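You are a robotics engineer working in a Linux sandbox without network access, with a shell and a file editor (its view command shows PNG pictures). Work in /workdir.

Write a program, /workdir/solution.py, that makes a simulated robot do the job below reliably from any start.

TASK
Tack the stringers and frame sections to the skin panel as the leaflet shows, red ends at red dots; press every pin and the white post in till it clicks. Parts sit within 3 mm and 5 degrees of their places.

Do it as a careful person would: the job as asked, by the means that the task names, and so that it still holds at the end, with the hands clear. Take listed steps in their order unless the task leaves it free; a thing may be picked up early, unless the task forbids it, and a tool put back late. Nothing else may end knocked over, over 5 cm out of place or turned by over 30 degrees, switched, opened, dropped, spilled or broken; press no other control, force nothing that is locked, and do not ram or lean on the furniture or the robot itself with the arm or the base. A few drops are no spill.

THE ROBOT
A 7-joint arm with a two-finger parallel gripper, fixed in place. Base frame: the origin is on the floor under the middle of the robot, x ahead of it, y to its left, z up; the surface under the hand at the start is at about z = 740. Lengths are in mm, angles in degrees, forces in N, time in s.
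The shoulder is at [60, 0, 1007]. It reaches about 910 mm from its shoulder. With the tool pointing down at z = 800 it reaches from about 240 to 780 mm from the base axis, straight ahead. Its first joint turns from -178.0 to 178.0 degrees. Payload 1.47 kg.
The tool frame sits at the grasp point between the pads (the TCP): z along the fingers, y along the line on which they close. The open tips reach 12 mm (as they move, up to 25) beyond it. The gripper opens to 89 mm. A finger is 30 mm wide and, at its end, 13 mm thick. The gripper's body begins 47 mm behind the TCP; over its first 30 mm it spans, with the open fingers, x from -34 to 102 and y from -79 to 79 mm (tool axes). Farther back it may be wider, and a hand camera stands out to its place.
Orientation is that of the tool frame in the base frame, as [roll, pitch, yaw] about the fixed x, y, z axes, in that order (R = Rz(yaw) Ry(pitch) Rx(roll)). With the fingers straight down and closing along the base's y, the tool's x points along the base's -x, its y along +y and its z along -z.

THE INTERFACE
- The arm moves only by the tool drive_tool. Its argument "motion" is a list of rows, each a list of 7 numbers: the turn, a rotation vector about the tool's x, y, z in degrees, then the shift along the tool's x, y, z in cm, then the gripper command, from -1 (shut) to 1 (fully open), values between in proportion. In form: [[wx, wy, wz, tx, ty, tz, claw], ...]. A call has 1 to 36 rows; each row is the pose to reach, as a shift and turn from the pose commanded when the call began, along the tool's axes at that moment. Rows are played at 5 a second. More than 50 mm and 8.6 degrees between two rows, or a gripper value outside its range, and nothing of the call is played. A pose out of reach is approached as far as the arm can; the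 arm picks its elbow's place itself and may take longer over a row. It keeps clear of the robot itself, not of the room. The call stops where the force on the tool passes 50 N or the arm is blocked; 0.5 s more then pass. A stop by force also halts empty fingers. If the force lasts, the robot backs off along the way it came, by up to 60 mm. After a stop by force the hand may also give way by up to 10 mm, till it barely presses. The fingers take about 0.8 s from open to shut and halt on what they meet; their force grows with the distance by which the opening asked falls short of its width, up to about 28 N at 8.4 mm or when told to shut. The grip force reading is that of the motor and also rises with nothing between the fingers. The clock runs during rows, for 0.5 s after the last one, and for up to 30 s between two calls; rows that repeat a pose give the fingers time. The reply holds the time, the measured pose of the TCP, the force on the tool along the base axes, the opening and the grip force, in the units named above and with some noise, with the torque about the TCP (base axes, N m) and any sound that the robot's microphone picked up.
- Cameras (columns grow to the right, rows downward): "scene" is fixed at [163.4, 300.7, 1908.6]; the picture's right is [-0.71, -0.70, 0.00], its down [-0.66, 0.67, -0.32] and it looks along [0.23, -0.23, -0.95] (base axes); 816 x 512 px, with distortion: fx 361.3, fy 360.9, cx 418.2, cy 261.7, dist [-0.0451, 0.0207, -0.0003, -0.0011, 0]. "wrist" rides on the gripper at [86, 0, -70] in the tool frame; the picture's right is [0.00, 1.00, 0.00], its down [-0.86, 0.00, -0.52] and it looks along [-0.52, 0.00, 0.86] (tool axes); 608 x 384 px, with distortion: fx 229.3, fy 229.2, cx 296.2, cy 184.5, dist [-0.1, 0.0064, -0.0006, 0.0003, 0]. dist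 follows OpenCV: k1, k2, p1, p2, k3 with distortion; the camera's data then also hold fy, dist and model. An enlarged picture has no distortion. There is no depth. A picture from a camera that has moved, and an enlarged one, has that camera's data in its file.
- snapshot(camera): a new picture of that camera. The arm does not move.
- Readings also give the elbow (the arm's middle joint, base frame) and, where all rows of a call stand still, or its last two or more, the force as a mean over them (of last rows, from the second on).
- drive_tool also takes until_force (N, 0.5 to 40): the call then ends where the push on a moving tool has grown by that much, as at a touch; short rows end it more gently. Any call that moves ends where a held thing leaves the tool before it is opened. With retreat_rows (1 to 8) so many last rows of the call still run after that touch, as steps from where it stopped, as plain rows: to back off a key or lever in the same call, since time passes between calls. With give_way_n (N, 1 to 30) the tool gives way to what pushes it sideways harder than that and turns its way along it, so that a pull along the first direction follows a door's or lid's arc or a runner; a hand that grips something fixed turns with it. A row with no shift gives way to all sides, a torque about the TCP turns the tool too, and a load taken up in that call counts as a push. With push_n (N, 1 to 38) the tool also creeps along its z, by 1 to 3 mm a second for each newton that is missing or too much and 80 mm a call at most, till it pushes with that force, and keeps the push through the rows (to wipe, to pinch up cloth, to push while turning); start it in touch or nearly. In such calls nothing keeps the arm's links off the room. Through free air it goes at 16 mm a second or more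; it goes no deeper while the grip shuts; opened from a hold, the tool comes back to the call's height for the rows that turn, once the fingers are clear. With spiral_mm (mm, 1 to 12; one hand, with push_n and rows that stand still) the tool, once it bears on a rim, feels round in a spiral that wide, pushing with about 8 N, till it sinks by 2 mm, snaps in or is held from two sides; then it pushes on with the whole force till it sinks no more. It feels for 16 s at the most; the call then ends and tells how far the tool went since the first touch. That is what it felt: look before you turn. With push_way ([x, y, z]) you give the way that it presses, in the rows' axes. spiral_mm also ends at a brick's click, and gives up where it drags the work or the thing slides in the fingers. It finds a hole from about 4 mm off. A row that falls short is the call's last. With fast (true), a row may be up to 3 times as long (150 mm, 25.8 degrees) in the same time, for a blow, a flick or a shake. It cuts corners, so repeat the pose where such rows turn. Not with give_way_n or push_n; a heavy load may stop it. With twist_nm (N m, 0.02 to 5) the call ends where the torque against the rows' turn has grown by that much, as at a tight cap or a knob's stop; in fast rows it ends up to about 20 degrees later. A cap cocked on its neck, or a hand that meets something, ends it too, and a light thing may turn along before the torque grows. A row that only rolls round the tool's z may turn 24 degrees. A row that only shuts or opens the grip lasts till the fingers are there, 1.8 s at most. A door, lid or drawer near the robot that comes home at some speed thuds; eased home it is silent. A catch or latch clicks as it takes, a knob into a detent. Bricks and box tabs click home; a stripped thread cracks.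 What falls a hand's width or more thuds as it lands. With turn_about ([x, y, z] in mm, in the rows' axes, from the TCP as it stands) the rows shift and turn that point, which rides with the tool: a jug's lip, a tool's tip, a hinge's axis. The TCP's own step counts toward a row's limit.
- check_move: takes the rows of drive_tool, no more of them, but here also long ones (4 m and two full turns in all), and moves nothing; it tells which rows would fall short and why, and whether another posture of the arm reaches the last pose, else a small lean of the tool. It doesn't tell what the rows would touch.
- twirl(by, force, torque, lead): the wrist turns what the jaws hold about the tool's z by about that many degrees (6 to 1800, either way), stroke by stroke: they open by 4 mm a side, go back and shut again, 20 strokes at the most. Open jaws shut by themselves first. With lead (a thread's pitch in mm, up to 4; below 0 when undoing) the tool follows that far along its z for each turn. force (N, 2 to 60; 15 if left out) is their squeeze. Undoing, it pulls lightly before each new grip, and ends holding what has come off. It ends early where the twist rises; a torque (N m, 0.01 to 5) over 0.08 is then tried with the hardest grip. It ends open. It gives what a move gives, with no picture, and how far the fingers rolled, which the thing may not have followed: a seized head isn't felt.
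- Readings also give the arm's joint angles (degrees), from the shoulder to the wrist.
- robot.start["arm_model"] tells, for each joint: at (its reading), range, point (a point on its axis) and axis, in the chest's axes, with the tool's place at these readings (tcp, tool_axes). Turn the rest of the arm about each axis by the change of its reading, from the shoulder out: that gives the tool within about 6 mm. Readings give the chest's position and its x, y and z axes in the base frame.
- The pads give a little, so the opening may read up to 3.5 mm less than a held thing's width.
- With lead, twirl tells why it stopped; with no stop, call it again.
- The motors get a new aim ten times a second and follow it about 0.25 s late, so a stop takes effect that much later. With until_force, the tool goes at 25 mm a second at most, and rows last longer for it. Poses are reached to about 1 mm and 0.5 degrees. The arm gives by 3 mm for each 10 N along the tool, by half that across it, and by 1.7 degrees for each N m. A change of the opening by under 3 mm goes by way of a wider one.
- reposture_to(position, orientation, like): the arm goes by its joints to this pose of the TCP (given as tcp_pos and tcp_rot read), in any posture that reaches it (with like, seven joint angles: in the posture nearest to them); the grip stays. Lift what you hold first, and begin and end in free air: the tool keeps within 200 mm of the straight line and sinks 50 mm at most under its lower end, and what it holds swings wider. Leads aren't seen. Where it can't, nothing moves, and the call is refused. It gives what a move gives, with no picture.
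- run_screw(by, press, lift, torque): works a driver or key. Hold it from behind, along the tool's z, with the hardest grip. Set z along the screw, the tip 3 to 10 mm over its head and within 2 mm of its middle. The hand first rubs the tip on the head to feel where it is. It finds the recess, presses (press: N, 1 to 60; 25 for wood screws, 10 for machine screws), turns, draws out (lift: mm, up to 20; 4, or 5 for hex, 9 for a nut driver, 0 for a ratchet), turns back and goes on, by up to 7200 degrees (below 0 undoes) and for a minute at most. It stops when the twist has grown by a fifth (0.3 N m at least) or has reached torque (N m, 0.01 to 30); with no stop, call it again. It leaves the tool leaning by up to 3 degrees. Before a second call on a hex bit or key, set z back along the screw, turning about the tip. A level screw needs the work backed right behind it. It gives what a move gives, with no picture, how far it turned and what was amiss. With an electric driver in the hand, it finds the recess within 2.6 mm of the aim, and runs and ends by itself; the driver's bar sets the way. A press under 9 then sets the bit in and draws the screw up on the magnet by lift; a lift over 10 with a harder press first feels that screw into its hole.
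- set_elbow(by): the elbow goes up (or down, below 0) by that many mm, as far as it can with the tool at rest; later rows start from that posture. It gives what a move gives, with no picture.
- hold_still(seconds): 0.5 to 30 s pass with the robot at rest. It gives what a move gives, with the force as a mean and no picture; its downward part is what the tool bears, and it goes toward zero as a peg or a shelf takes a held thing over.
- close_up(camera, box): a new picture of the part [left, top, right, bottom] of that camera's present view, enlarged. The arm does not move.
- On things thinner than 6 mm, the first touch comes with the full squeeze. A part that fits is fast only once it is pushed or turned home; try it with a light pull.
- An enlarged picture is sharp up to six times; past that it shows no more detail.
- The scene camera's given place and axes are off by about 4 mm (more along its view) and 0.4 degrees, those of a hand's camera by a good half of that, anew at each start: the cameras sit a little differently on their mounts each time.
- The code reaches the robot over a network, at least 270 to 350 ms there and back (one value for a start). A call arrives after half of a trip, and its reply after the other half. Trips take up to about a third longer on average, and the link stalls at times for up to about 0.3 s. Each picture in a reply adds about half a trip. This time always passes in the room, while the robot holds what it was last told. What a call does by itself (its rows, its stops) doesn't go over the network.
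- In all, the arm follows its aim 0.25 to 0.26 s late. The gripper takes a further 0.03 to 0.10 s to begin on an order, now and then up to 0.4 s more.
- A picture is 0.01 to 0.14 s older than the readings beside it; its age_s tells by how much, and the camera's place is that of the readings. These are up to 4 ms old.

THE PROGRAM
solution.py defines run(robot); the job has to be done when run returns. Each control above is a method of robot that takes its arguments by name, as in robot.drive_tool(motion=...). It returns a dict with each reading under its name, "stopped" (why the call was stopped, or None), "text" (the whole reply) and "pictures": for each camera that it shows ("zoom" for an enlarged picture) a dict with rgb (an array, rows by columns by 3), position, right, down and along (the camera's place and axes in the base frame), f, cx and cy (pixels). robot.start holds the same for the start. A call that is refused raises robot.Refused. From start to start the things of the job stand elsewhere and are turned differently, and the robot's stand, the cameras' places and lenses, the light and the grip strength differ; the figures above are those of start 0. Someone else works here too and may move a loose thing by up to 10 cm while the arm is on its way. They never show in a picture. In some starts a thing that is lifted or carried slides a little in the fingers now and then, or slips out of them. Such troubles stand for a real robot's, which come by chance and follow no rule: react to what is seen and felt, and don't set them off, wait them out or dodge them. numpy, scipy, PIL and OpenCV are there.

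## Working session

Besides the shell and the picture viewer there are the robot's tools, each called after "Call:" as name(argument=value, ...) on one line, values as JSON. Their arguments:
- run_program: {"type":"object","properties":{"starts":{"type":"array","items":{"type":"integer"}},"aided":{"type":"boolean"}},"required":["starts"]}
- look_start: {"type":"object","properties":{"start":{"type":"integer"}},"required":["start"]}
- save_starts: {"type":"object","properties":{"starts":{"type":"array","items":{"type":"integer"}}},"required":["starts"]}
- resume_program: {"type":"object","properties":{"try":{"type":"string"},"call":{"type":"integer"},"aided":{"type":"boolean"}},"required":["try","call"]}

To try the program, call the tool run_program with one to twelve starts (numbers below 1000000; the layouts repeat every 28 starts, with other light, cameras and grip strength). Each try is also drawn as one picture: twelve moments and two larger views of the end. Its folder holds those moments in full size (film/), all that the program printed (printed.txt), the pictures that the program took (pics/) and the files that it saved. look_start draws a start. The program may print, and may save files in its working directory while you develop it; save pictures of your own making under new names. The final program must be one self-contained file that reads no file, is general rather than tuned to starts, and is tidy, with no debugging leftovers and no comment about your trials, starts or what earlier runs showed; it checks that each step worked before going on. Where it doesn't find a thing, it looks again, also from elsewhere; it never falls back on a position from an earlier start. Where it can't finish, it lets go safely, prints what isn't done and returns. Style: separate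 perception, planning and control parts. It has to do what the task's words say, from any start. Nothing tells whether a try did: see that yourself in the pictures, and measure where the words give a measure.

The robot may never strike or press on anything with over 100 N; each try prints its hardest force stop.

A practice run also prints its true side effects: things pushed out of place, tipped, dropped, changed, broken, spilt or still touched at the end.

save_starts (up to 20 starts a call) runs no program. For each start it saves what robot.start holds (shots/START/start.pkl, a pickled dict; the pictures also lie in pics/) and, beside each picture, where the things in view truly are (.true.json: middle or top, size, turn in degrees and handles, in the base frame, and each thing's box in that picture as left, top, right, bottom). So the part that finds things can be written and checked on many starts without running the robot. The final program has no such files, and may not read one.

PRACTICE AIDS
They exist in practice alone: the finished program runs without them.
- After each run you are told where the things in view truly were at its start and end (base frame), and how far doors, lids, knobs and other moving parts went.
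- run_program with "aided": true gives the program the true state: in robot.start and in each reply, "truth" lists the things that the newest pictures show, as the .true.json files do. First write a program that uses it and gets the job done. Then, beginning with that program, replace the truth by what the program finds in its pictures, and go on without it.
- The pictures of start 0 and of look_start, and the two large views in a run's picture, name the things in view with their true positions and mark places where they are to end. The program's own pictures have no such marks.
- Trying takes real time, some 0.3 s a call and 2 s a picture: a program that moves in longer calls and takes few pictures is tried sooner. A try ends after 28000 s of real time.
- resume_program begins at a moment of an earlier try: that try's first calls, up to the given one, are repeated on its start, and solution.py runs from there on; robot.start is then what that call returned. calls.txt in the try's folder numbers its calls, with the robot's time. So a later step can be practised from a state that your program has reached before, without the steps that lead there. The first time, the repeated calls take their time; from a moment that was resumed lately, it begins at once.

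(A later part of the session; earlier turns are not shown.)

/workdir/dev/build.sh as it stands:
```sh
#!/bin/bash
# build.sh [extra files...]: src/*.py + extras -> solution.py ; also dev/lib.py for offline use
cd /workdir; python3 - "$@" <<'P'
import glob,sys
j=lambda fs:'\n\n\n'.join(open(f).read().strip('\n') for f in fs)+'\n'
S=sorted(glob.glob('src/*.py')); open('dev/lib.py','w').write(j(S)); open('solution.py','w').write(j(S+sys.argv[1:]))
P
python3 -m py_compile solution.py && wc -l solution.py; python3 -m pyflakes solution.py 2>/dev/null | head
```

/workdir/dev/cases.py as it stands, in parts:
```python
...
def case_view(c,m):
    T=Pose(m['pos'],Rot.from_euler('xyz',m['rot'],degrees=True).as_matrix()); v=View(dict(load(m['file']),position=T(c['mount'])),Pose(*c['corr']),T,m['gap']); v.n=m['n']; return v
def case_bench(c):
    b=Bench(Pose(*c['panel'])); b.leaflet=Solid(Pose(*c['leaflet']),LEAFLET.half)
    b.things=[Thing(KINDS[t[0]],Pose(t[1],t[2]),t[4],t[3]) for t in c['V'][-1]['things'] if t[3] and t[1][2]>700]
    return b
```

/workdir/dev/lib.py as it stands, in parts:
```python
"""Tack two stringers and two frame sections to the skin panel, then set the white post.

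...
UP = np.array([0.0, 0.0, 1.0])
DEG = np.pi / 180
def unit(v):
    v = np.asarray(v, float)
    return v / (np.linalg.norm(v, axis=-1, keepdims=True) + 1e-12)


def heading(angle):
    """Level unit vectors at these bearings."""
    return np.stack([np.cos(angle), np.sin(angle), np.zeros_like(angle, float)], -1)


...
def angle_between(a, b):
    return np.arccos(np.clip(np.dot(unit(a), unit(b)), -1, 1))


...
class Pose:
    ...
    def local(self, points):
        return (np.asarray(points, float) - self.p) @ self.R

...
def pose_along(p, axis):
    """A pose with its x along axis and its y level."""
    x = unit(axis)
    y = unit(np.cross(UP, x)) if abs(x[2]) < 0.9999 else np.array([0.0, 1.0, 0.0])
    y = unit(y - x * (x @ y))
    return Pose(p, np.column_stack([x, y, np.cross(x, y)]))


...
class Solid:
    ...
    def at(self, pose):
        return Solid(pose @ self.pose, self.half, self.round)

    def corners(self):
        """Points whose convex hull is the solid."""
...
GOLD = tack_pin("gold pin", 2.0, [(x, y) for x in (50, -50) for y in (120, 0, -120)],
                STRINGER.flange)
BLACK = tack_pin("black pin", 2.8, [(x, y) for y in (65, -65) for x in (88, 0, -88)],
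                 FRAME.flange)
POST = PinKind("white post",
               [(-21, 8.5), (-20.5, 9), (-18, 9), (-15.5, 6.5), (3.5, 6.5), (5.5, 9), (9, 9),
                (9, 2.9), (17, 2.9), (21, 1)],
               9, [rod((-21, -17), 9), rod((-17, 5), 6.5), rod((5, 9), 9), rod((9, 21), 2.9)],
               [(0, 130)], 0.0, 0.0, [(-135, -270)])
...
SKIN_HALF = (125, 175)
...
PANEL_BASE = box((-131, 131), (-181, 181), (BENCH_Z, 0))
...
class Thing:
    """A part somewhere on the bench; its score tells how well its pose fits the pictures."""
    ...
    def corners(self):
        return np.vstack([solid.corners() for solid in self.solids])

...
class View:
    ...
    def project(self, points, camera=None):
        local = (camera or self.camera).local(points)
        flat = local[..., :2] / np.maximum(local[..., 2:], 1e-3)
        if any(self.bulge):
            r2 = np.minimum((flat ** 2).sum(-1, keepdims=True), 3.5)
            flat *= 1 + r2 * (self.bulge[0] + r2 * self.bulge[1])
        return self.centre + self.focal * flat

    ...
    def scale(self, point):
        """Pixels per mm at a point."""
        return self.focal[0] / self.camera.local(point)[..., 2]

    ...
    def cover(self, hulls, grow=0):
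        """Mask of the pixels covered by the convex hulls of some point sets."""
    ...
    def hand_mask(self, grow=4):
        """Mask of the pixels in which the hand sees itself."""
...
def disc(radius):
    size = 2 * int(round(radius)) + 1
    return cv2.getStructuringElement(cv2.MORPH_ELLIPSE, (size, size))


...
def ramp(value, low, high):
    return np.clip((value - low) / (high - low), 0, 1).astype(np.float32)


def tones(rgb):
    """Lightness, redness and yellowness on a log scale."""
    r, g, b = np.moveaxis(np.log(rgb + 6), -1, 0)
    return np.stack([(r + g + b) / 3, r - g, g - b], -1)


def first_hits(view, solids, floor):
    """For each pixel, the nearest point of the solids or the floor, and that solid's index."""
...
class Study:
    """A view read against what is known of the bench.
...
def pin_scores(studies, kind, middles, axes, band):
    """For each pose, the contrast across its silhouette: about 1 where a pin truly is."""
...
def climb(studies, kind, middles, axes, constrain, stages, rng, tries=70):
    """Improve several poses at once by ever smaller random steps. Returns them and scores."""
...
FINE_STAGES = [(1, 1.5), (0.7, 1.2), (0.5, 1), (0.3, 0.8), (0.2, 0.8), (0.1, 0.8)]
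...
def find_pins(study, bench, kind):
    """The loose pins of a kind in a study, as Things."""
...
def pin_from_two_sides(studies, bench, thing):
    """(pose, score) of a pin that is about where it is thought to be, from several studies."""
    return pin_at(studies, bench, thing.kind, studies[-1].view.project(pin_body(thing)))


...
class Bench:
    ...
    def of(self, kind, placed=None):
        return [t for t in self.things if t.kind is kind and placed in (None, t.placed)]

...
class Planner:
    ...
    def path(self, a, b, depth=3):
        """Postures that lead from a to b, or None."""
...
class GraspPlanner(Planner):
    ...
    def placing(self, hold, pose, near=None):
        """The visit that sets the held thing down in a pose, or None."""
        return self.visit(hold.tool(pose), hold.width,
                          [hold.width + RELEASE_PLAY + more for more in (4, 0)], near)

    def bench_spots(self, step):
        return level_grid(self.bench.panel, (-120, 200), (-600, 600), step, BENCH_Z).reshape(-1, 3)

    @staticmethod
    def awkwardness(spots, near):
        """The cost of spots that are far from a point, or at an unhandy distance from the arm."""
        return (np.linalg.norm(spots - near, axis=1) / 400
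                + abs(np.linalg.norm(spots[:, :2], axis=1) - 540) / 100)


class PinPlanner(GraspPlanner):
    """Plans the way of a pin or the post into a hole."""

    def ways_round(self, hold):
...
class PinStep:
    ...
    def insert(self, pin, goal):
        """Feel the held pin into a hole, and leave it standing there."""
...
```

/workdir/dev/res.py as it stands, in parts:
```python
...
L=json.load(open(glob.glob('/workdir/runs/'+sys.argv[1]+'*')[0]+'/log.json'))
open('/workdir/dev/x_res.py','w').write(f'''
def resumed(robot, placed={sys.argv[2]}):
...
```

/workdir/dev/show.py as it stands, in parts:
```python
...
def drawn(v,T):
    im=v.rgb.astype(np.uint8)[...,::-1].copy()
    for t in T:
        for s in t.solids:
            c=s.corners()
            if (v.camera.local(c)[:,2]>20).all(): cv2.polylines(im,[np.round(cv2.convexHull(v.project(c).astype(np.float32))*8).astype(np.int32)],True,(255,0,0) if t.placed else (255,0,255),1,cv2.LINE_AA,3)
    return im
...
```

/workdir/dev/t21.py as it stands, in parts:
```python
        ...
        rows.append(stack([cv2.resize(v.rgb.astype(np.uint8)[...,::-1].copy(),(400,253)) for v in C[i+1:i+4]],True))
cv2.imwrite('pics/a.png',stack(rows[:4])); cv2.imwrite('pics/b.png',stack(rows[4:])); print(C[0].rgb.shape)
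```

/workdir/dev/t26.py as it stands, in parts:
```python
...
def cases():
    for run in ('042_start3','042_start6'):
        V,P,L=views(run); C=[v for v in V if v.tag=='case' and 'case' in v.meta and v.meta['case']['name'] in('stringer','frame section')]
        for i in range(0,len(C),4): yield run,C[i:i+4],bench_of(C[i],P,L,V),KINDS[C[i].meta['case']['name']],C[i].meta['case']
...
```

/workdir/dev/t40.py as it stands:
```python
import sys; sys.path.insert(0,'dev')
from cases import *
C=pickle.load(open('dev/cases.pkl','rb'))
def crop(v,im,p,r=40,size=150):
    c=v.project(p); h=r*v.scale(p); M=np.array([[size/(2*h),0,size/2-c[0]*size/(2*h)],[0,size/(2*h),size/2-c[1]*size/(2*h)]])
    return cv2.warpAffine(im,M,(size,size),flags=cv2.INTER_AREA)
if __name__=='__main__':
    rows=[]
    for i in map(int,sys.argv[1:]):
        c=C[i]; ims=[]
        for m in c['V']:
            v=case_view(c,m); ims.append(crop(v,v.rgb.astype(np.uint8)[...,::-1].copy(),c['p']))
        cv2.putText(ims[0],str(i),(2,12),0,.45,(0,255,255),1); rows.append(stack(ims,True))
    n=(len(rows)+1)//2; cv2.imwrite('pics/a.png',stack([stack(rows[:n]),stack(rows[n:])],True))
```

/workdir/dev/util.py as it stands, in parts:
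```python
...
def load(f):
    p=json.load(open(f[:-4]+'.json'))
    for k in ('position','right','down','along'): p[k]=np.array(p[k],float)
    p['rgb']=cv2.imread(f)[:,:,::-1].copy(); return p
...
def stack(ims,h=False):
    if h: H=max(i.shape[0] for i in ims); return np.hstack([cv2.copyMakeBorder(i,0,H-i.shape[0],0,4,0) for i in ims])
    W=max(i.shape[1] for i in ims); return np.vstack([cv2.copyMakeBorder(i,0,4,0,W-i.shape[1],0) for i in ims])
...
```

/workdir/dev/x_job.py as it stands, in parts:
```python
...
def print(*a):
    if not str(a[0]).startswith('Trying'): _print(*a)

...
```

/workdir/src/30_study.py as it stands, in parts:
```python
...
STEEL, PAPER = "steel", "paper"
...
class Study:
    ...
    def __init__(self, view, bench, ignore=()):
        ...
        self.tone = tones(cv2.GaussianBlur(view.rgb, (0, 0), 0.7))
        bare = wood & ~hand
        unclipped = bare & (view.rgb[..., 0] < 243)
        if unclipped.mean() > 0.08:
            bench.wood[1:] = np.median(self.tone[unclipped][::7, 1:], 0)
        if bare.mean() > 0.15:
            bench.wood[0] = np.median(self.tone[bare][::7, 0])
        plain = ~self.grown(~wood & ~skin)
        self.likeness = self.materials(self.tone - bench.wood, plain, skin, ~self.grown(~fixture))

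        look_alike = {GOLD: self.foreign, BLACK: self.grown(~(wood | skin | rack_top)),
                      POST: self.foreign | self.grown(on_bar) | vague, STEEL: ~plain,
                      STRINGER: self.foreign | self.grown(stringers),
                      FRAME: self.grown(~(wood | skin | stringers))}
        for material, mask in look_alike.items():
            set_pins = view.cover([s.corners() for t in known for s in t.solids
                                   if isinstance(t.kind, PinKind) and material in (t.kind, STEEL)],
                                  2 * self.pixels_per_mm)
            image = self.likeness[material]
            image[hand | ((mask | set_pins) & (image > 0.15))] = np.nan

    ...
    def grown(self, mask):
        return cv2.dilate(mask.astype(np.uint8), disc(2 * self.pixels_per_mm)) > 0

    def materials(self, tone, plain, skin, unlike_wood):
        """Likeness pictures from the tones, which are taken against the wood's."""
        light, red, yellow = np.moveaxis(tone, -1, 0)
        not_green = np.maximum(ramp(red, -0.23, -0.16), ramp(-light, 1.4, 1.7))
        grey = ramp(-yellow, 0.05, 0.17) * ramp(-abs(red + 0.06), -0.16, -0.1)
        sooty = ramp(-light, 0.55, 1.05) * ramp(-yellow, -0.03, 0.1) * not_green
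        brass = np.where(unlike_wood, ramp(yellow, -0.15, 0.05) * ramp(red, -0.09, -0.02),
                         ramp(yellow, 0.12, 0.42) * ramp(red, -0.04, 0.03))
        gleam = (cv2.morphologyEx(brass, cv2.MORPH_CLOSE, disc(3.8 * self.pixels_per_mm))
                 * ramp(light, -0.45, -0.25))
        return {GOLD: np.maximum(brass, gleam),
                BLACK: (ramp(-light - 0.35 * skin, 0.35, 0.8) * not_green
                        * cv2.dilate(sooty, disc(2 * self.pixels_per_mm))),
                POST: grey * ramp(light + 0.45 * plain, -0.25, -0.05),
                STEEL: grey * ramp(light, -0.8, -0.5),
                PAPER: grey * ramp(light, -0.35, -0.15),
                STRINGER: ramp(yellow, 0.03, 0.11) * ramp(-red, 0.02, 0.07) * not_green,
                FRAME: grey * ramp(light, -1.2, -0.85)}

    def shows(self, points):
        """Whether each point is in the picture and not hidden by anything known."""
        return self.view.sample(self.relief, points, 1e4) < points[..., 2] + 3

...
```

View /workdir/pics/a.png

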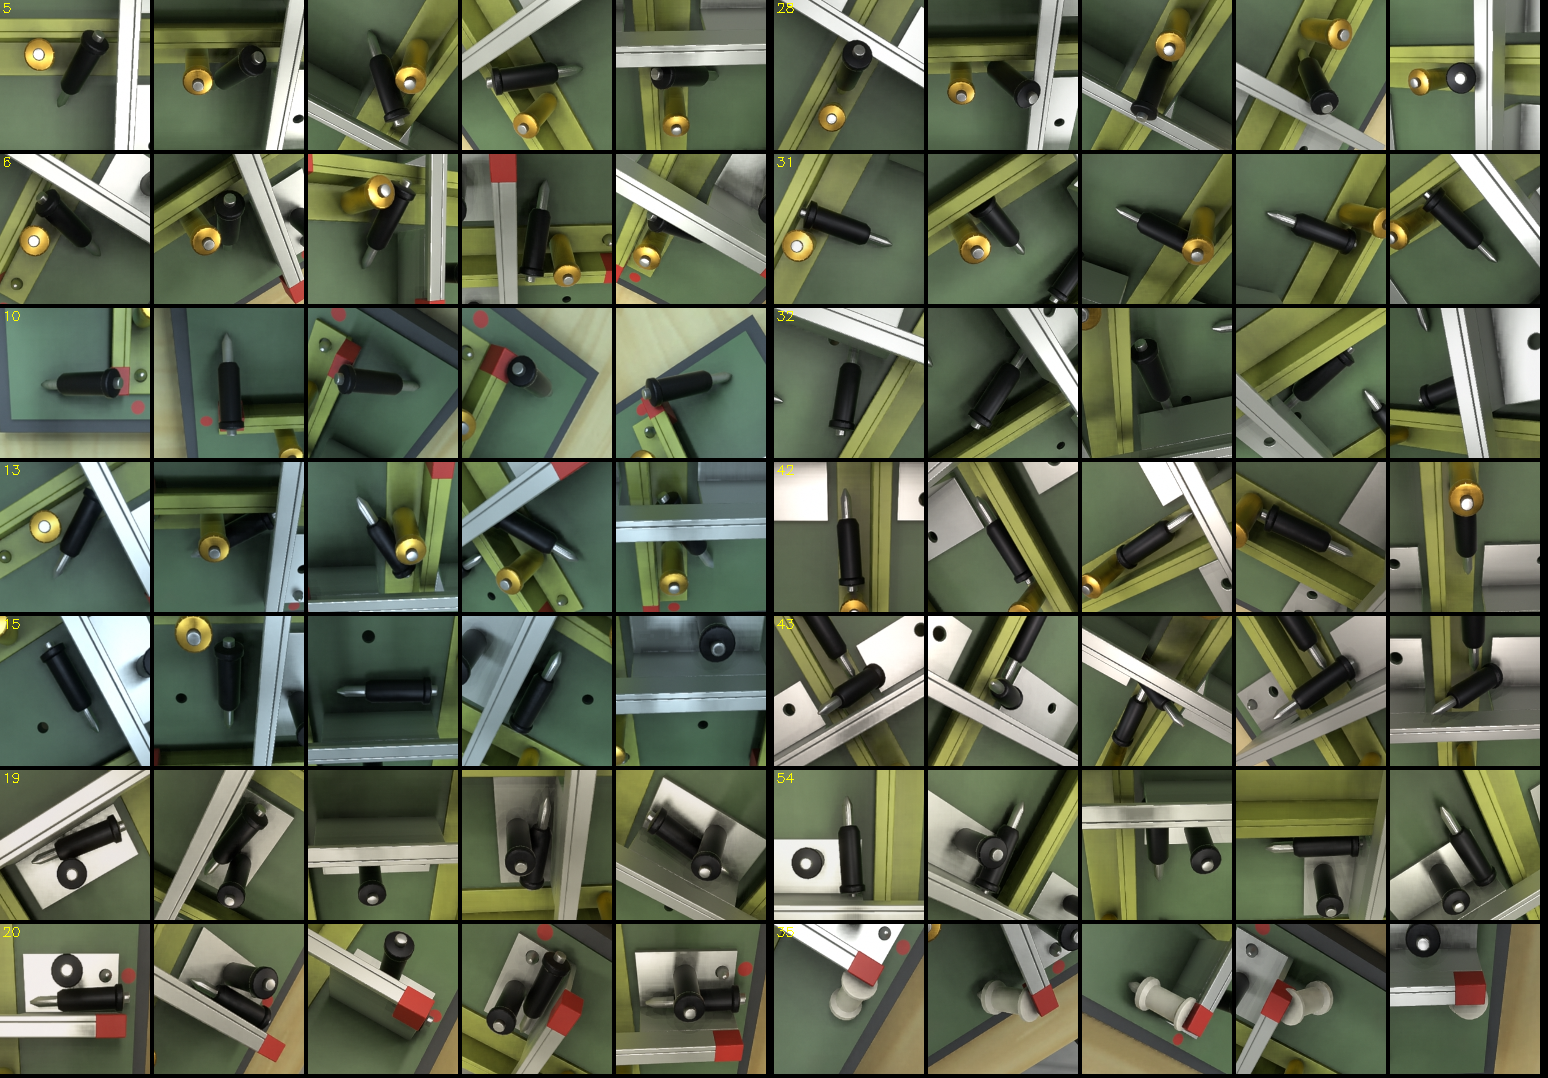

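```bash
cd /workdir; cat > dev/t41.py <<'E'
import sys; sys.path.insert(0,'dev')
from t40 import *; from show import drawn
import lib
rows=[]; S=[]
for i,c in enumerate(C):
    b=case_bench(c); k=KINDS[c['kind']]
    Study(case_view(c,c['S'][0]),b); c['wood']=b.wood.copy()
    V=[case_view(c,m) for m in c['V']]; st=[Study(v,b) for v in V]
    for s in st:
        L=s.tone-c['wood']; light,red,yel=np.moveaxis(L,-1,0)
        if k is BLACK: s.likeness[k]=np.where(s.view.cover([x.corners() for t in b.of(BLACK) for x in t.solids],4),np.nan,ramp(-light,1.1,1.6)*ramp(-yel,0.1,0.22)).astype(np.float32)
    z=c['R'][2,0]; a=np.arange(0,360,2)*DEG; ax=heading(a)*np.sqrt(1-z*z)+z*UP
    sc=pin_scores(st,k,np.tile(c['p'],(180,1)),ax,1.5); j=sc.argmax()
    def con(m,x): return c['p']+np.clip(m-c['p'],-.7,.7), unit(unit(x*[1,1,0])*np.sqrt(1-z*z)+np.clip(x[:,2:],z-.015,z+.015)*UP)
    m,x,sc=climb(st,k,c['p'][None],ax[j][None],con,FINE_STAGES,np.random.default_rng(0),100)
    c['true']=(m[0],x[0]); t=Thing(k,pose_along(m[0],x[0]))
    ims=[crop(v,drawn(v,[t]),c['p'],36,100) for v in V[:1]]; cv2.putText(ims[0],str(i),(2,12),0,.45,(0,255,255),1); rows+=ims
    for s in st:
        v=s.view; known=b.things
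        solids=[PANEL_BASE.at(b.panel)]+[x for o in known for x in o.solids]; cls=['skin']+[o.kind.name for o in known for x in o.solids]
        pts,w=first_hits(v,solids,b.top); loc=b.panel.local(pts)
        body=v.cover([x.corners() for x in t.solids[:-1]]); allp=v.cover([x.corners() for x in t.solids],3*s.pixels_per_mm)
        d=np.linalg.norm(pts-v.camera.p,axis=2); vis=(pts[...,2]<m[0][2]+3)&~v.hand_mask()
        er=lambda M,r=1.0: cv2.erode(M.astype(np.uint8),disc(r*s.pixels_per_mm))>0
        near=v.cover([t.corners],12*s.pixels_per_mm); L=s.tone-c['wood']
        S.append((i,k.name,'pin',L[er(body&vis)][::23]))
        S.append((i,k.name,'steel',L[er(v.cover([t.solids[-1].corners()])&vis&~body,.7)][::7]))
        for name in ('skin','stringer','frame section'):
            M=np.isin(w,[j for j,n in enumerate(cls) if n==name])
            if name=='skin': M&=(abs(loc[...,0])<125)&(abs(loc[...,1])<175)
            S.append((i,k.name,name,L[er(M)&~allp&near&~v.hand_mask()][::61]))
pickle.dump(C,open('dev/cases.pkl','wb')); pickle.dump(S,open('/tmp/S.pkl','wb'))
cv2.imwrite('pics/b.png',stack([stack(rows[i:i+12],True) for i in range(0,len(rows),12)]))
E
time python3 dev/t41.py; cat > dev/t42.py <<'E'
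import pickle,numpy as np,cv2,sys; sys.path.insert(0,'dev'); from util import stack
S=pickle.load(open('/tmp/S.pkl','rb')); col={'pin':(0,0,255),'skin':(0,160,0),'stringer':(0,190,190),'frame section':(200,120,120),'steel':(255,0,255)}
rows=[]
for k in ('gold pin','black pin','white post'):
    ims=[]
    for a,b,ra,rb in ((1,0,(-.7,.6),(-2.8,.6)),(2,0,(-.8,1.4),(-2.8,.6)),(1,2,(-.7,.6),(-.8,1.4))):
        im=np.full((330,400,3),255,np.uint8); px=lambda x,y:(((x-ra[0])/(ra[1]-ra[0])*400).astype(int),((rb[1]-y)/(rb[1]-rb[0])*330).astype(int))
        P=[];Cc=[]
        for n in col:
            X=np.vstack([s[3] for s in S if s[1]==k and s[2]==n]+[np.zeros((0,3))]); X=X[np.random.permutation(len(X))[:1500 if n=='steel' else 5000]]
            P.append(X); Cc+= [col[n]]*len(X)
        P=np.vstack(P); Cc=np.array(Cc); o=np.random.permutation(len(P)); u,v=px(P[o,a],P[o,b]); ok=(u>=0)&(u<400)&(v>=0)&(v<330); im[v[ok],u[ok]]=Cc[o][ok]
        for x in np.arange(-3,3,.2):
            u,v=px(np.array(x),np.array(x)); cv2.putText(im,'%.1f'%x,(int(u)-8,326),0,.3,(0,0,0)); cv2.line(im,(int(u),312),(int(u),318),(0,0,0)); cv2.putText(im,'%.1f'%x,(0,int(v)+3),0,.3,(0,0,0))
        ims.append(im)
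    rows.append(stack(ims,True))
cv2.imwrite('pics/a.png',stack(rows))
E
python3 dev/t42.py
```

```text
real	0m43.316s
user	0m42.969s
sys	0m0.573s
```

View /workdir/pics/b.png

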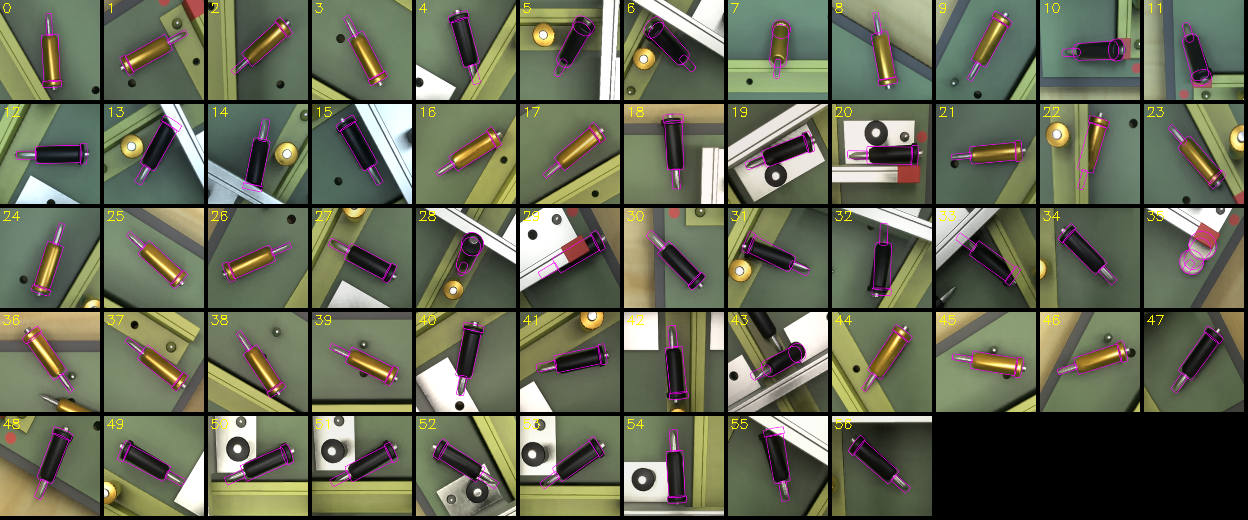

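View /workdir/pics/a.png

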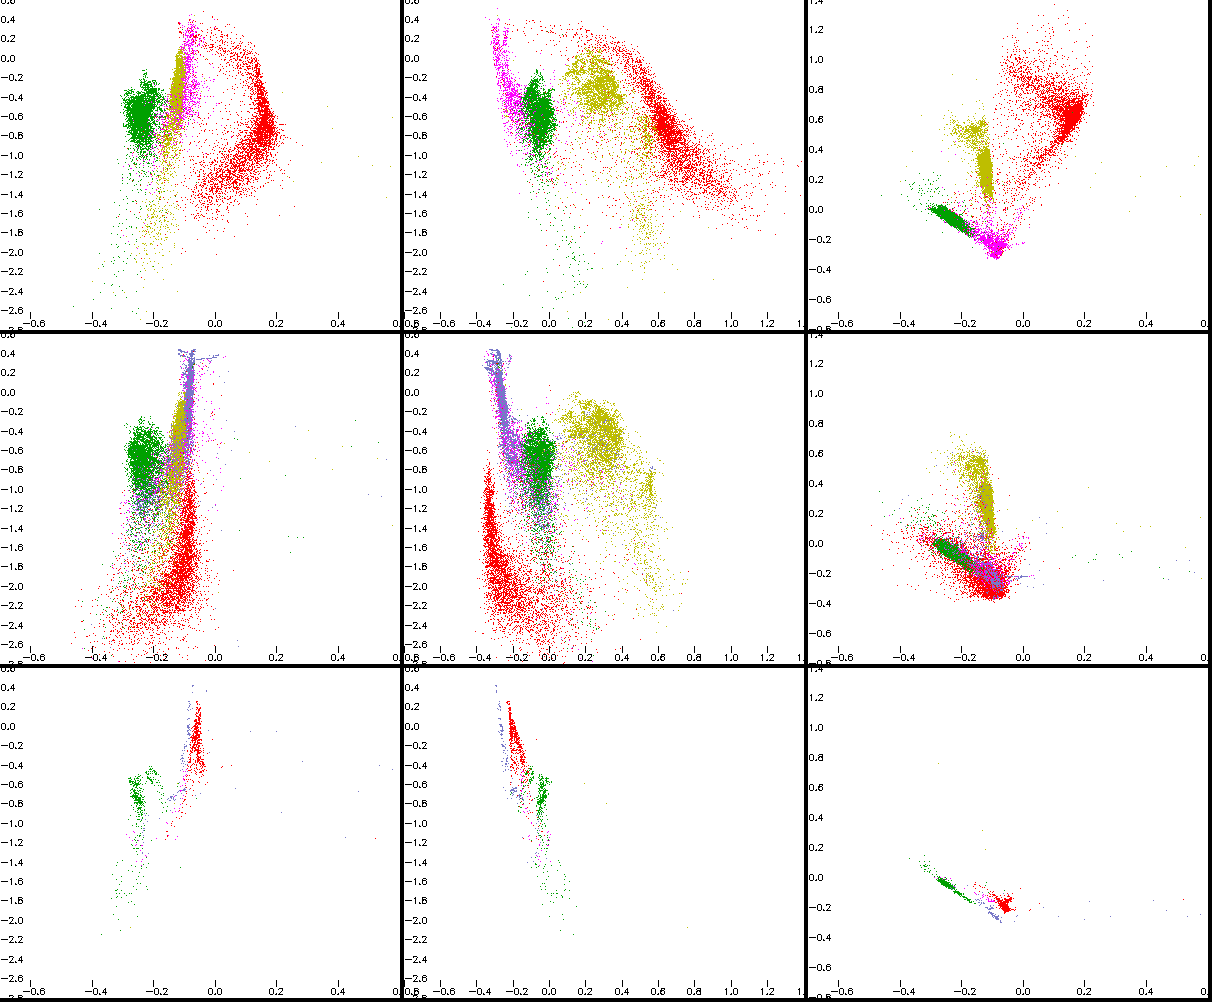

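```bash
cd /workdir; grep -n "class Obstacles" -A48 src/40_kinematics.py src/45_paths.py | cut -d- -f3- | cut -c1-130; cat dev/ed.py
cat > dev/t43.py <<'E'
import sys,time; sys.path.insert(0,'dev')
from t40 import *; from show import drawn
def err(c,pose): 
    m,a=c['true']; return np.linalg.norm(pose.p-m),np.degrees(angle_between(pose.axis,a))
if __name__=='__main__':
  out=[];ims=[]
  for i,c in enumerate(C):
    if sys.argv[2:] and str(i) not in sys.argv[2:]: continue
    b=case_bench(c); k=KINDS[c['kind']]; b.wood=c['wood'].copy(); n=int(sys.argv[1])
    st=[Study(case_view(c,m),b) for m in c['V']]; found=[]
    for s in st:
        f=find_pins(s,b,k); near=[t for t in f if np.linalg.norm(s.view.project(t.pose.p)-s.view.project(c['p']))<15*s.view.scale(c['p'])]
        found.append(near[0] if near else None)
    first=next((t for t in found if t),None); t0=time.time()
    if first is None: out.append(f'{i}{k.name[0]} NONE'); continue
    use=[st[j] for j in (1,3,2,4,0) if j<len(st)][:n]
    pose,sc=pin_from_sides(use,b,first) if 'pin_from_sides' in globals() else pin_from_two_sides(use,b,first); e=err(c,pose)
    out.append(f"{i}{k.name[0]} {sum(t is not None for t in found)} {e[0]:.1f} {e[1]:.0f} {sc*100:.0f}"+('*' if e[0]>1.6 or e[1]>6 or sc<.5 else ''))
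    if out[-1][-1]=='*' or sys.argv[2:]:
        r=[crop(s.view,drawn(s.view,[Thing(k,pose)]),c['p'],38,125) for s in use]; cv2.putText(r[0],str(i),(2,12),0,.45,(0,255,255),1); ims.append(stack(r,True))
  print(' | '.join(out)); print('bad',sum(o[-1] in '*E' for o in out),'t',time.time()-t0)
  w=max(1,12//n)
  if ims: cv2.imwrite('pics/a.png',stack([stack(ims[i:i+w],True) for i in range(0,len(ims),w)]))
E
time python3 dev/t43.py 2
```

```text
src/40_kinematics.py:146:class Obstacles:
    """A set of solids above the bench top, for distance queries."""

    def __init__(self, solids, floor):
        self.floor = floor
        self.middle = np.array([s.pose.p for s in solids])
        self.axes = np.array([s.pose.R for s in solids])
        self.half = np.array([s.half for s in solids])
        self.round = np.array([s.round for s in solids])

    def _distances(self, points, which):
        d = abs((points[None] - self.middle[which, None]) @ self.axes[which])
        rods = self.round[which]
        d[rods, :, 1] = np.hypot(d[rods, :, 1], d[rods, :, 2])
        d[rods, :, 2] = -1e3
        d -= self.half[which, None]
        return np.linalg.norm(np.maximum(d, 0), axis=2) + np.minimum(d.max(2), 0)

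    def distance(self, points, beyond=30.0, floor=True):
        """Distance of each point from the nearest solid, capped at `beyond`."""
        flat = points.reshape(-1, 3)
        middle = (flat.min(0) + flat.max(0)) / 2
        size = np.linalg.norm(flat - middle, axis=1).max()
        every = np.arange(len(self.half))
        near = every[self._distances(middle[None], every)[:, 0] < size + beyond]
        d = np.minimum(flat[:, 2] - self.floor if floor else np.full(len(flat), beyond), beyond)
        if len(near):
            d = np.minimum(d, self._distances(flat, near).min(0))
        return d.reshape(points.shape[:-1])


def sub(f,*pairs):
    f='/workdir/src/'+f if '/' not in f else f
    s=open(f).read()
    for a,b in zip(pairs[::2],pairs[1::2]):
        assert s.count(a)==1,(s.count(a),a)
        s=s.replace(a,b)
    open(f,'w').write(s)
def cut(f,a,b,new):
    f='/workdir/src/'+f if '/' not in f else f; s=open(f).read(); i=s.index(a); j=s.index(b,i+1) if b else len(s)
    open(f,'w').write(s[:i]+new+s[j:])
0g 5 0.6 1 65 | 1g 5 1.1 2 63 | 2g 5 1.9 6 73* | 3g 5 1.0 1 61 | 4b 5 1.7 4 51* | 5b 1 12.0 39 31* | 6b 2 13.8 84 33* | 7g 5 19.0 51 57* | 8g 5 0.3 1 71 | 9g 5 0.4 1 71 | 10b 5 4.0 13 63* | 11b 5 3.1 11 53* | 12b 5 2.4 1 65* | 13b 1 8.2 11 28* | 14b 4 2.2 8 47* | 15b 2 4.5 78 39* | 16g 5 1.1 0 67 | 17g 5 0.8 1 85 | 18b 5 2.1 6 46* | 19b NONE | 20b NONE | 21g 5 0.9 1 65 | 22g 3 1.1 1 41* | 23g 3 0.4 1 63 | 24g 3 0.3 1 68 | 25g 5 1.2 1 73 | 26g 5 0.4 1 67 | 27b 5 5.8 22 82* | 28b 1 31.6 49 34* | 29b 1 0.8 1 40* | 30b 5 0.8 1 79 | 31b 4 1.0 9 43* | 32b NONE | 33b 2 8.9 36 32* | 34b 5 1.5 1 63 | 35w 4 0.2 2 51 | 36g 5 0.7 3 70 | 37g 5 0.6 0 68 | 38g 5 0.7 1 71 | 39g 3 0.7 1 69 | 40b 5 1.4 3 41* | 41b 4 2.3 3 49* | 42b NONE | 43b NONE | 44g 5 0.4 1 56 | 45g 5 0.4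 1 73 | 46g 5 0.7 1 72 | 47b 5 0.9 1 63 | 48b 5 1.3 1 71 | 49b 5 1.3 3 53 | 50b 4 2.6 6 44* | 51b 2 2.8 8 50* | 52b 2 1.9 10 55* | 53b 2 0.9 2 49* | 54b 1 3.4 9 33* | 55b 2 2.9 5 43* | 56b 2 1.3 2 48*
bad 32 t 0.13271570205688477
real	0m46.932s
user	0m47.542s
sys	0m0.784s
```

```bash
cd /workdir; cp -r src /tmp/src_1950; cat > /tmp/e1.py <<'E'
import sys; sys.path.insert(0,'/workdir/dev'); from ed import *
sub('30_study.py','''        self.likeness = self.materials(self.tone - bench.wood, plain, skin, ~self.grown(~fixture))

        look_alike = {GOLD: self.foreign, BLACK: self.grown(~(wood | skin | rack_top)),
                      POST: self.foreign | self.grown(on_bar) | vague, STEEL: ~plain,
''','''        self.likeness = self.materials(self.tone - bench.wood, plain, ~self.grown(~fixture))
        work = skin | (on_bar & (abs(x) < SKIN_HALF[0]) & (abs(y) < SKIN_HALF[1]))
        for material, image in self.materials_on_work(self.tone - bench.wood).items():
            self.likeness[material][work] = image[work]

        frames = self.grown(on_bar & ~(work & stringers))
        look_alike = {GOLD: self.foreign, BLACK: self.grown(~(wood | work | rack_top)),
                      POST: self.foreign | frames | vague, STEEL: self.grown(~(wood | work)) | frames,
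''','def materials(self, tone, plain, skin, unlike_wood):','def materials(self, tone, plain, unlike_wood):',
'''(ramp(-light - 0.35 * skin, 0.35, 0.8) * not_green
                        * cv2.dilate(sooty, disc(2 * self.pixels_per_mm))),''','''(ramp(-light, 0.35, 0.8) * not_green
                        * cv2.dilate(sooty, disc(2 * self.pixels_per_mm))),''',
'''    def shows(self, points):''','''    @staticmethod
    def materials_on_work(tone):
        """Likeness pictures against the skin and the bars on it, where shade is deep and tinted."""
        light, red, yellow = np.moveaxis(tone, -1, 0)
        colourless = ramp(0.6 * red - 0.8 * yellow, -0.01, 0.08)
        return {BLACK: ramp(-light - 3 * yellow, 1.55, 2.0),
                POST: colourless * ramp(light, -1.2, -0.8),
                STEEL: colourless * ramp(light, -1.2, -0.8)}

    def shows(self, points):''')
E
python3 /tmp/e1.py; dev/build.sh; python3 dev/t43.py 2 | tail -2;  python3 dev/t43.py 4 | tail -2
```

```text
2902 solution.py
0g 5 1.1 8 74* | 1g 5 1.0 0 60 | 2g 5 1.9 6 72* | 3g 5 1.0 1 62 | 4b 5 1.5 4 60 | 5b 4 15.5 129 47* | 6b 4 17.1 119 43* | 7g 5 19.0 51 56* | 8g 5 0.3 1 71 | 9g 5 0.4 1 72 | 10b 4 11.3 26 79* | 11b 3 14.1 35 80* | 12b 5 1.9 3 61* | 13b 4 44.5 50 44* | 14b 4 2.3 8 48* | 15b 2 4.5 77 42* | 16g 5 1.1 1 68 | 17g 5 0.8 1 86 | 18b 5 1.5 11 60* | 19b 4 2.4 2 41* | 20b 3 4.9 19 50* | 21g 5 0.9 1 67 | 22g 3 0.8 1 39* | 23g 3 0.4 2 62 | 24g 3 0.3 1 68 | 25g 5 1.1 1 73 | 26g 5 0.4 1 66 | 27b 5 11.9 99 60* | 28b 4 8.5 22 44* | 29b 2 0.8 1 44* | 30b 5 0.8 1 69 | 31b 5 1.7 11 54* | 32b 3 0.7 18 39* | 33b 4 2.7 5 40* | 34b 5 1.2 11 61* | 35w 4 11.6 178 65* | 36g 5 0.4 2 76 | 37g 5 0.6 1 66 | 38g 5 0.7 1 72 | 39g 3 0.4 1 70 | 40b 5 1.5 5 47* | 41b 5 3.2 3 40* | 42b 5 1.4 1 67 | 43b 4 6.5 14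 67* | 44g 5 0.3 0 57 | 45g 5 0.4 1 76 | 46g 5 0.7 1 73 | 47b 5 1.1 1 55 | 48b 5 1.3 1 61 | 49b 5 0.9 5 55 | 50b 5 2.4 6 56* | 51b 3 1.6 3 70 | 52b 2 1.6 8 50* | 53b 3 3.8 13 61* | 54b 5 0.7 0 57 | 55b 4 2.5 7 43* | 56b 3 1.9 12 52*
bad 31 t 0.13915610313415527
0g 5 0.6 2 56 | 1g 5 0.7 0 62 | 2g 5 1.4 0 57 | 3g 5 1.1 1 57 | 4b 5 1.9 1 54* | 5b 4 11.7 37 25* | 6b 4 9.0 34 36* | 7g 5 19.0 51 33* | 8g 5 0.5 1 67 | 9g 5 0.5 1 72 | 10b 4 1.9 2 39* | 11b 3 19.8 53 39* | 12b 5 2.8 1 50* | 13b 4 1.6 5 49* | 14b 4 1.1 5 52 | 15b 2 2.4 7 39* | 16g 5 1.0 0 68 | 17g 5 0.6 1 69 | 18b 5 1.3 4 61 | 19b 4 2.7 10 34* | 20b 3 0.8 12 37* | 21g 5 0.4 1 66 | 22g 3 0.7 1 44* | 23g 3 0.5 1 59 | 24g 3 0.2 1 67 | 25g 5 0.5 1 69 | 26g 5 0.5 1 63 | 27b 5 0.8 1 54 | 28b 4 3.8 9 50* | 29b 2 0.9 1 34* | 30b 5 0.9 1 67 | 31b 5 1.7 11 48* | 32b 3 0.8 5 27* | 33b 4 1.8 4 38* | 34b 5 1.3 1 51 | 35w 4 0.1 2 56 | 36g 5 0.4 1 72 | 37g 5 0.6 0 66 | 38g 5 0.6 1 63 | 39g 3 0.4 1 73 | 40b 5 1.5 5 42* | 41b 5 1.9 3 49* | 42b 5 1.3 3 50* | 43b 4 1.7 5 52* | 44g 5 0.3 0 52 | 45g 5 1.5 1 74 | 46g 5 1.5 1 76 | 47b 5 1.2 1 52 | 48b 5 1.5 1 55 | 49b 5 2.0 4 46* | 50b 5 2.8 7 62* | 51b 3 2.9 7 64* | 52b 2 1.3 2 61 | 53b 3 5.4 16 65* | 54b 5 1.0 3 61 | 55b 4 2.4 6 43* | 56b 3 1.2 2 48*
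bad 27 t 0.19787001609802246
```

View /workdir/pics/a.png

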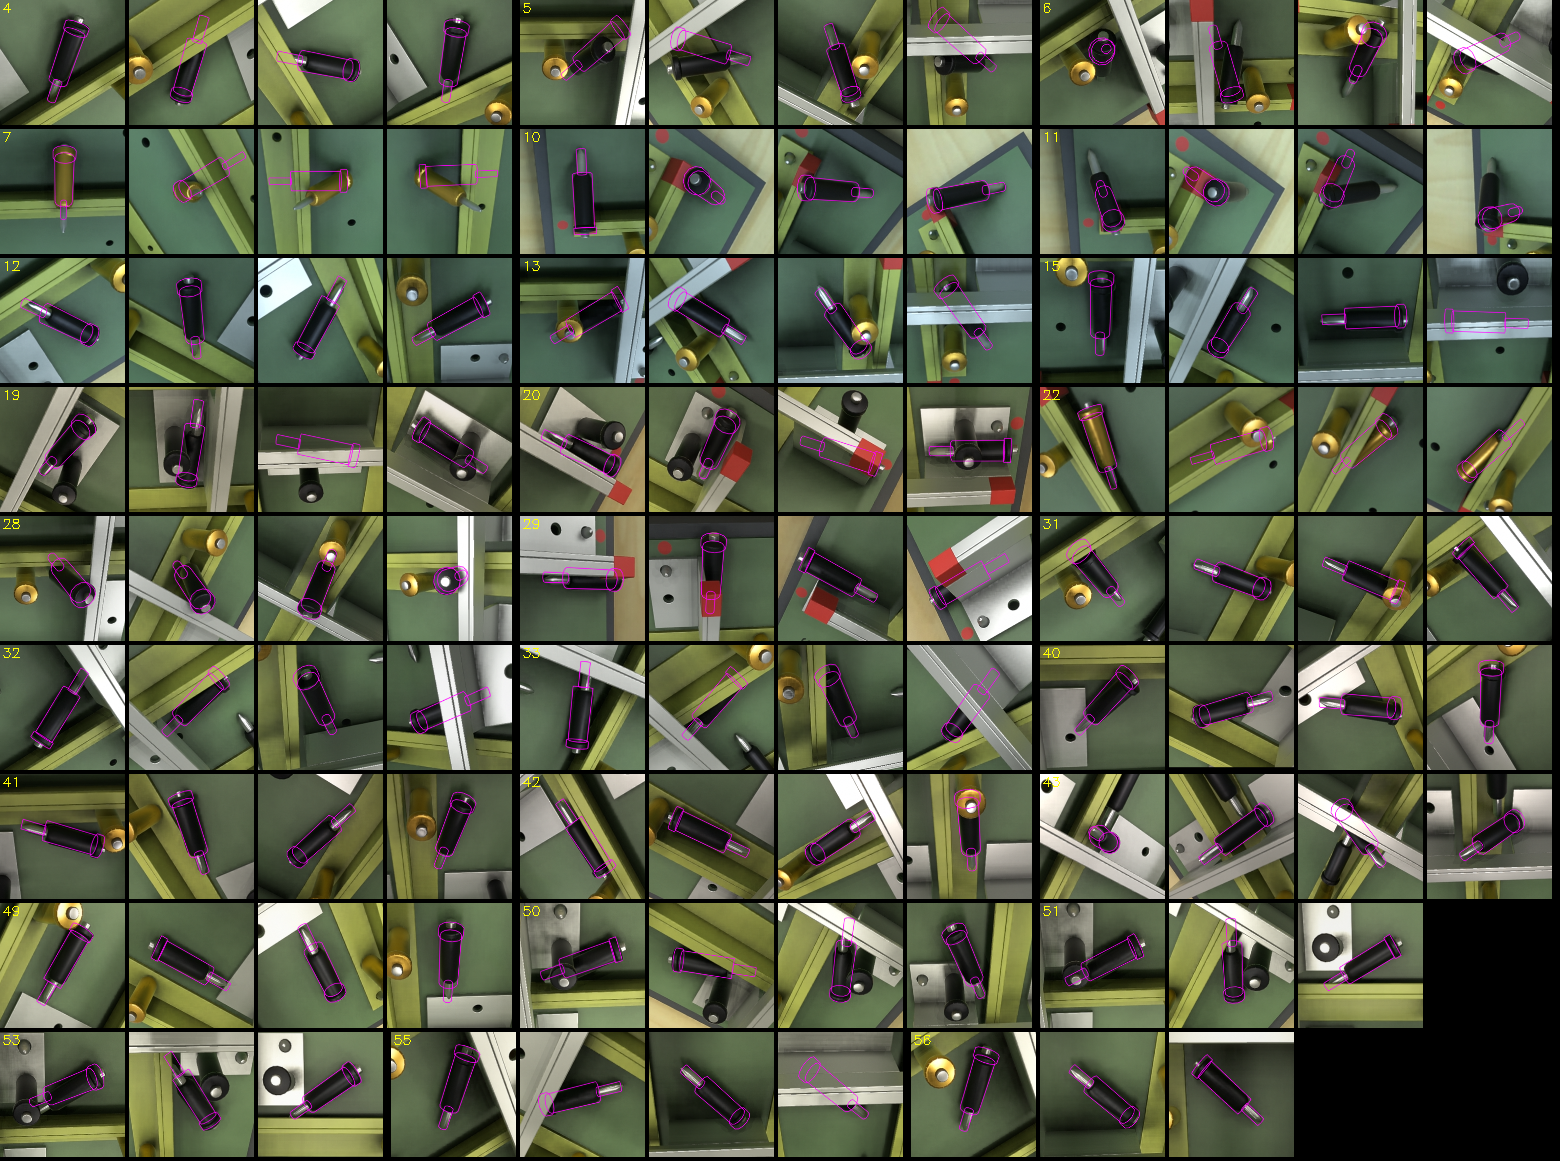

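```bash
cd /workdir; cat > dev/t44.py <<'E'
import sys,time; sys.path.insert(0,'dev')
from t40 import *; from show import drawn
rows=[]
for a in sys.argv[1:]:
    i,j=map(int,a.split('.')); c=C[i]; b=case_bench(c); k=KINDS[c['kind']]; b.wood=c['wood'].copy(); s=Study(case_view(c,c['V'][j]),b); v=s.view
    def g(x): 
        im=np.repeat(np.nan_to_num(x)[...,None]*255,3,2); im[np.isnan(x)]=(255,0,0); return im.astype(np.uint8)
    lg=np.clip((tones(v.rgb)[...,0]-1.8)*70,0,255).astype(np.uint8)
    r=[np.clip((np.log(v.rgb+6)-1.8)*70,0,255).astype(np.uint8)[...,::-1].copy(),g(s.likeness[k]),g(s.likeness[STEEL])]
    rows.append(stack([crop(v,x,c['p'],34,220) for x in r],True))
cv2.imwrite('pics/a.png',stack([stack(rows[i:i+2],True) for i in range(0,len(rows),2)]))
E
python3 dev/t44.py 12.2 15.2 41.1 55.2 19.1 32.1
```

```text
(no output)
```

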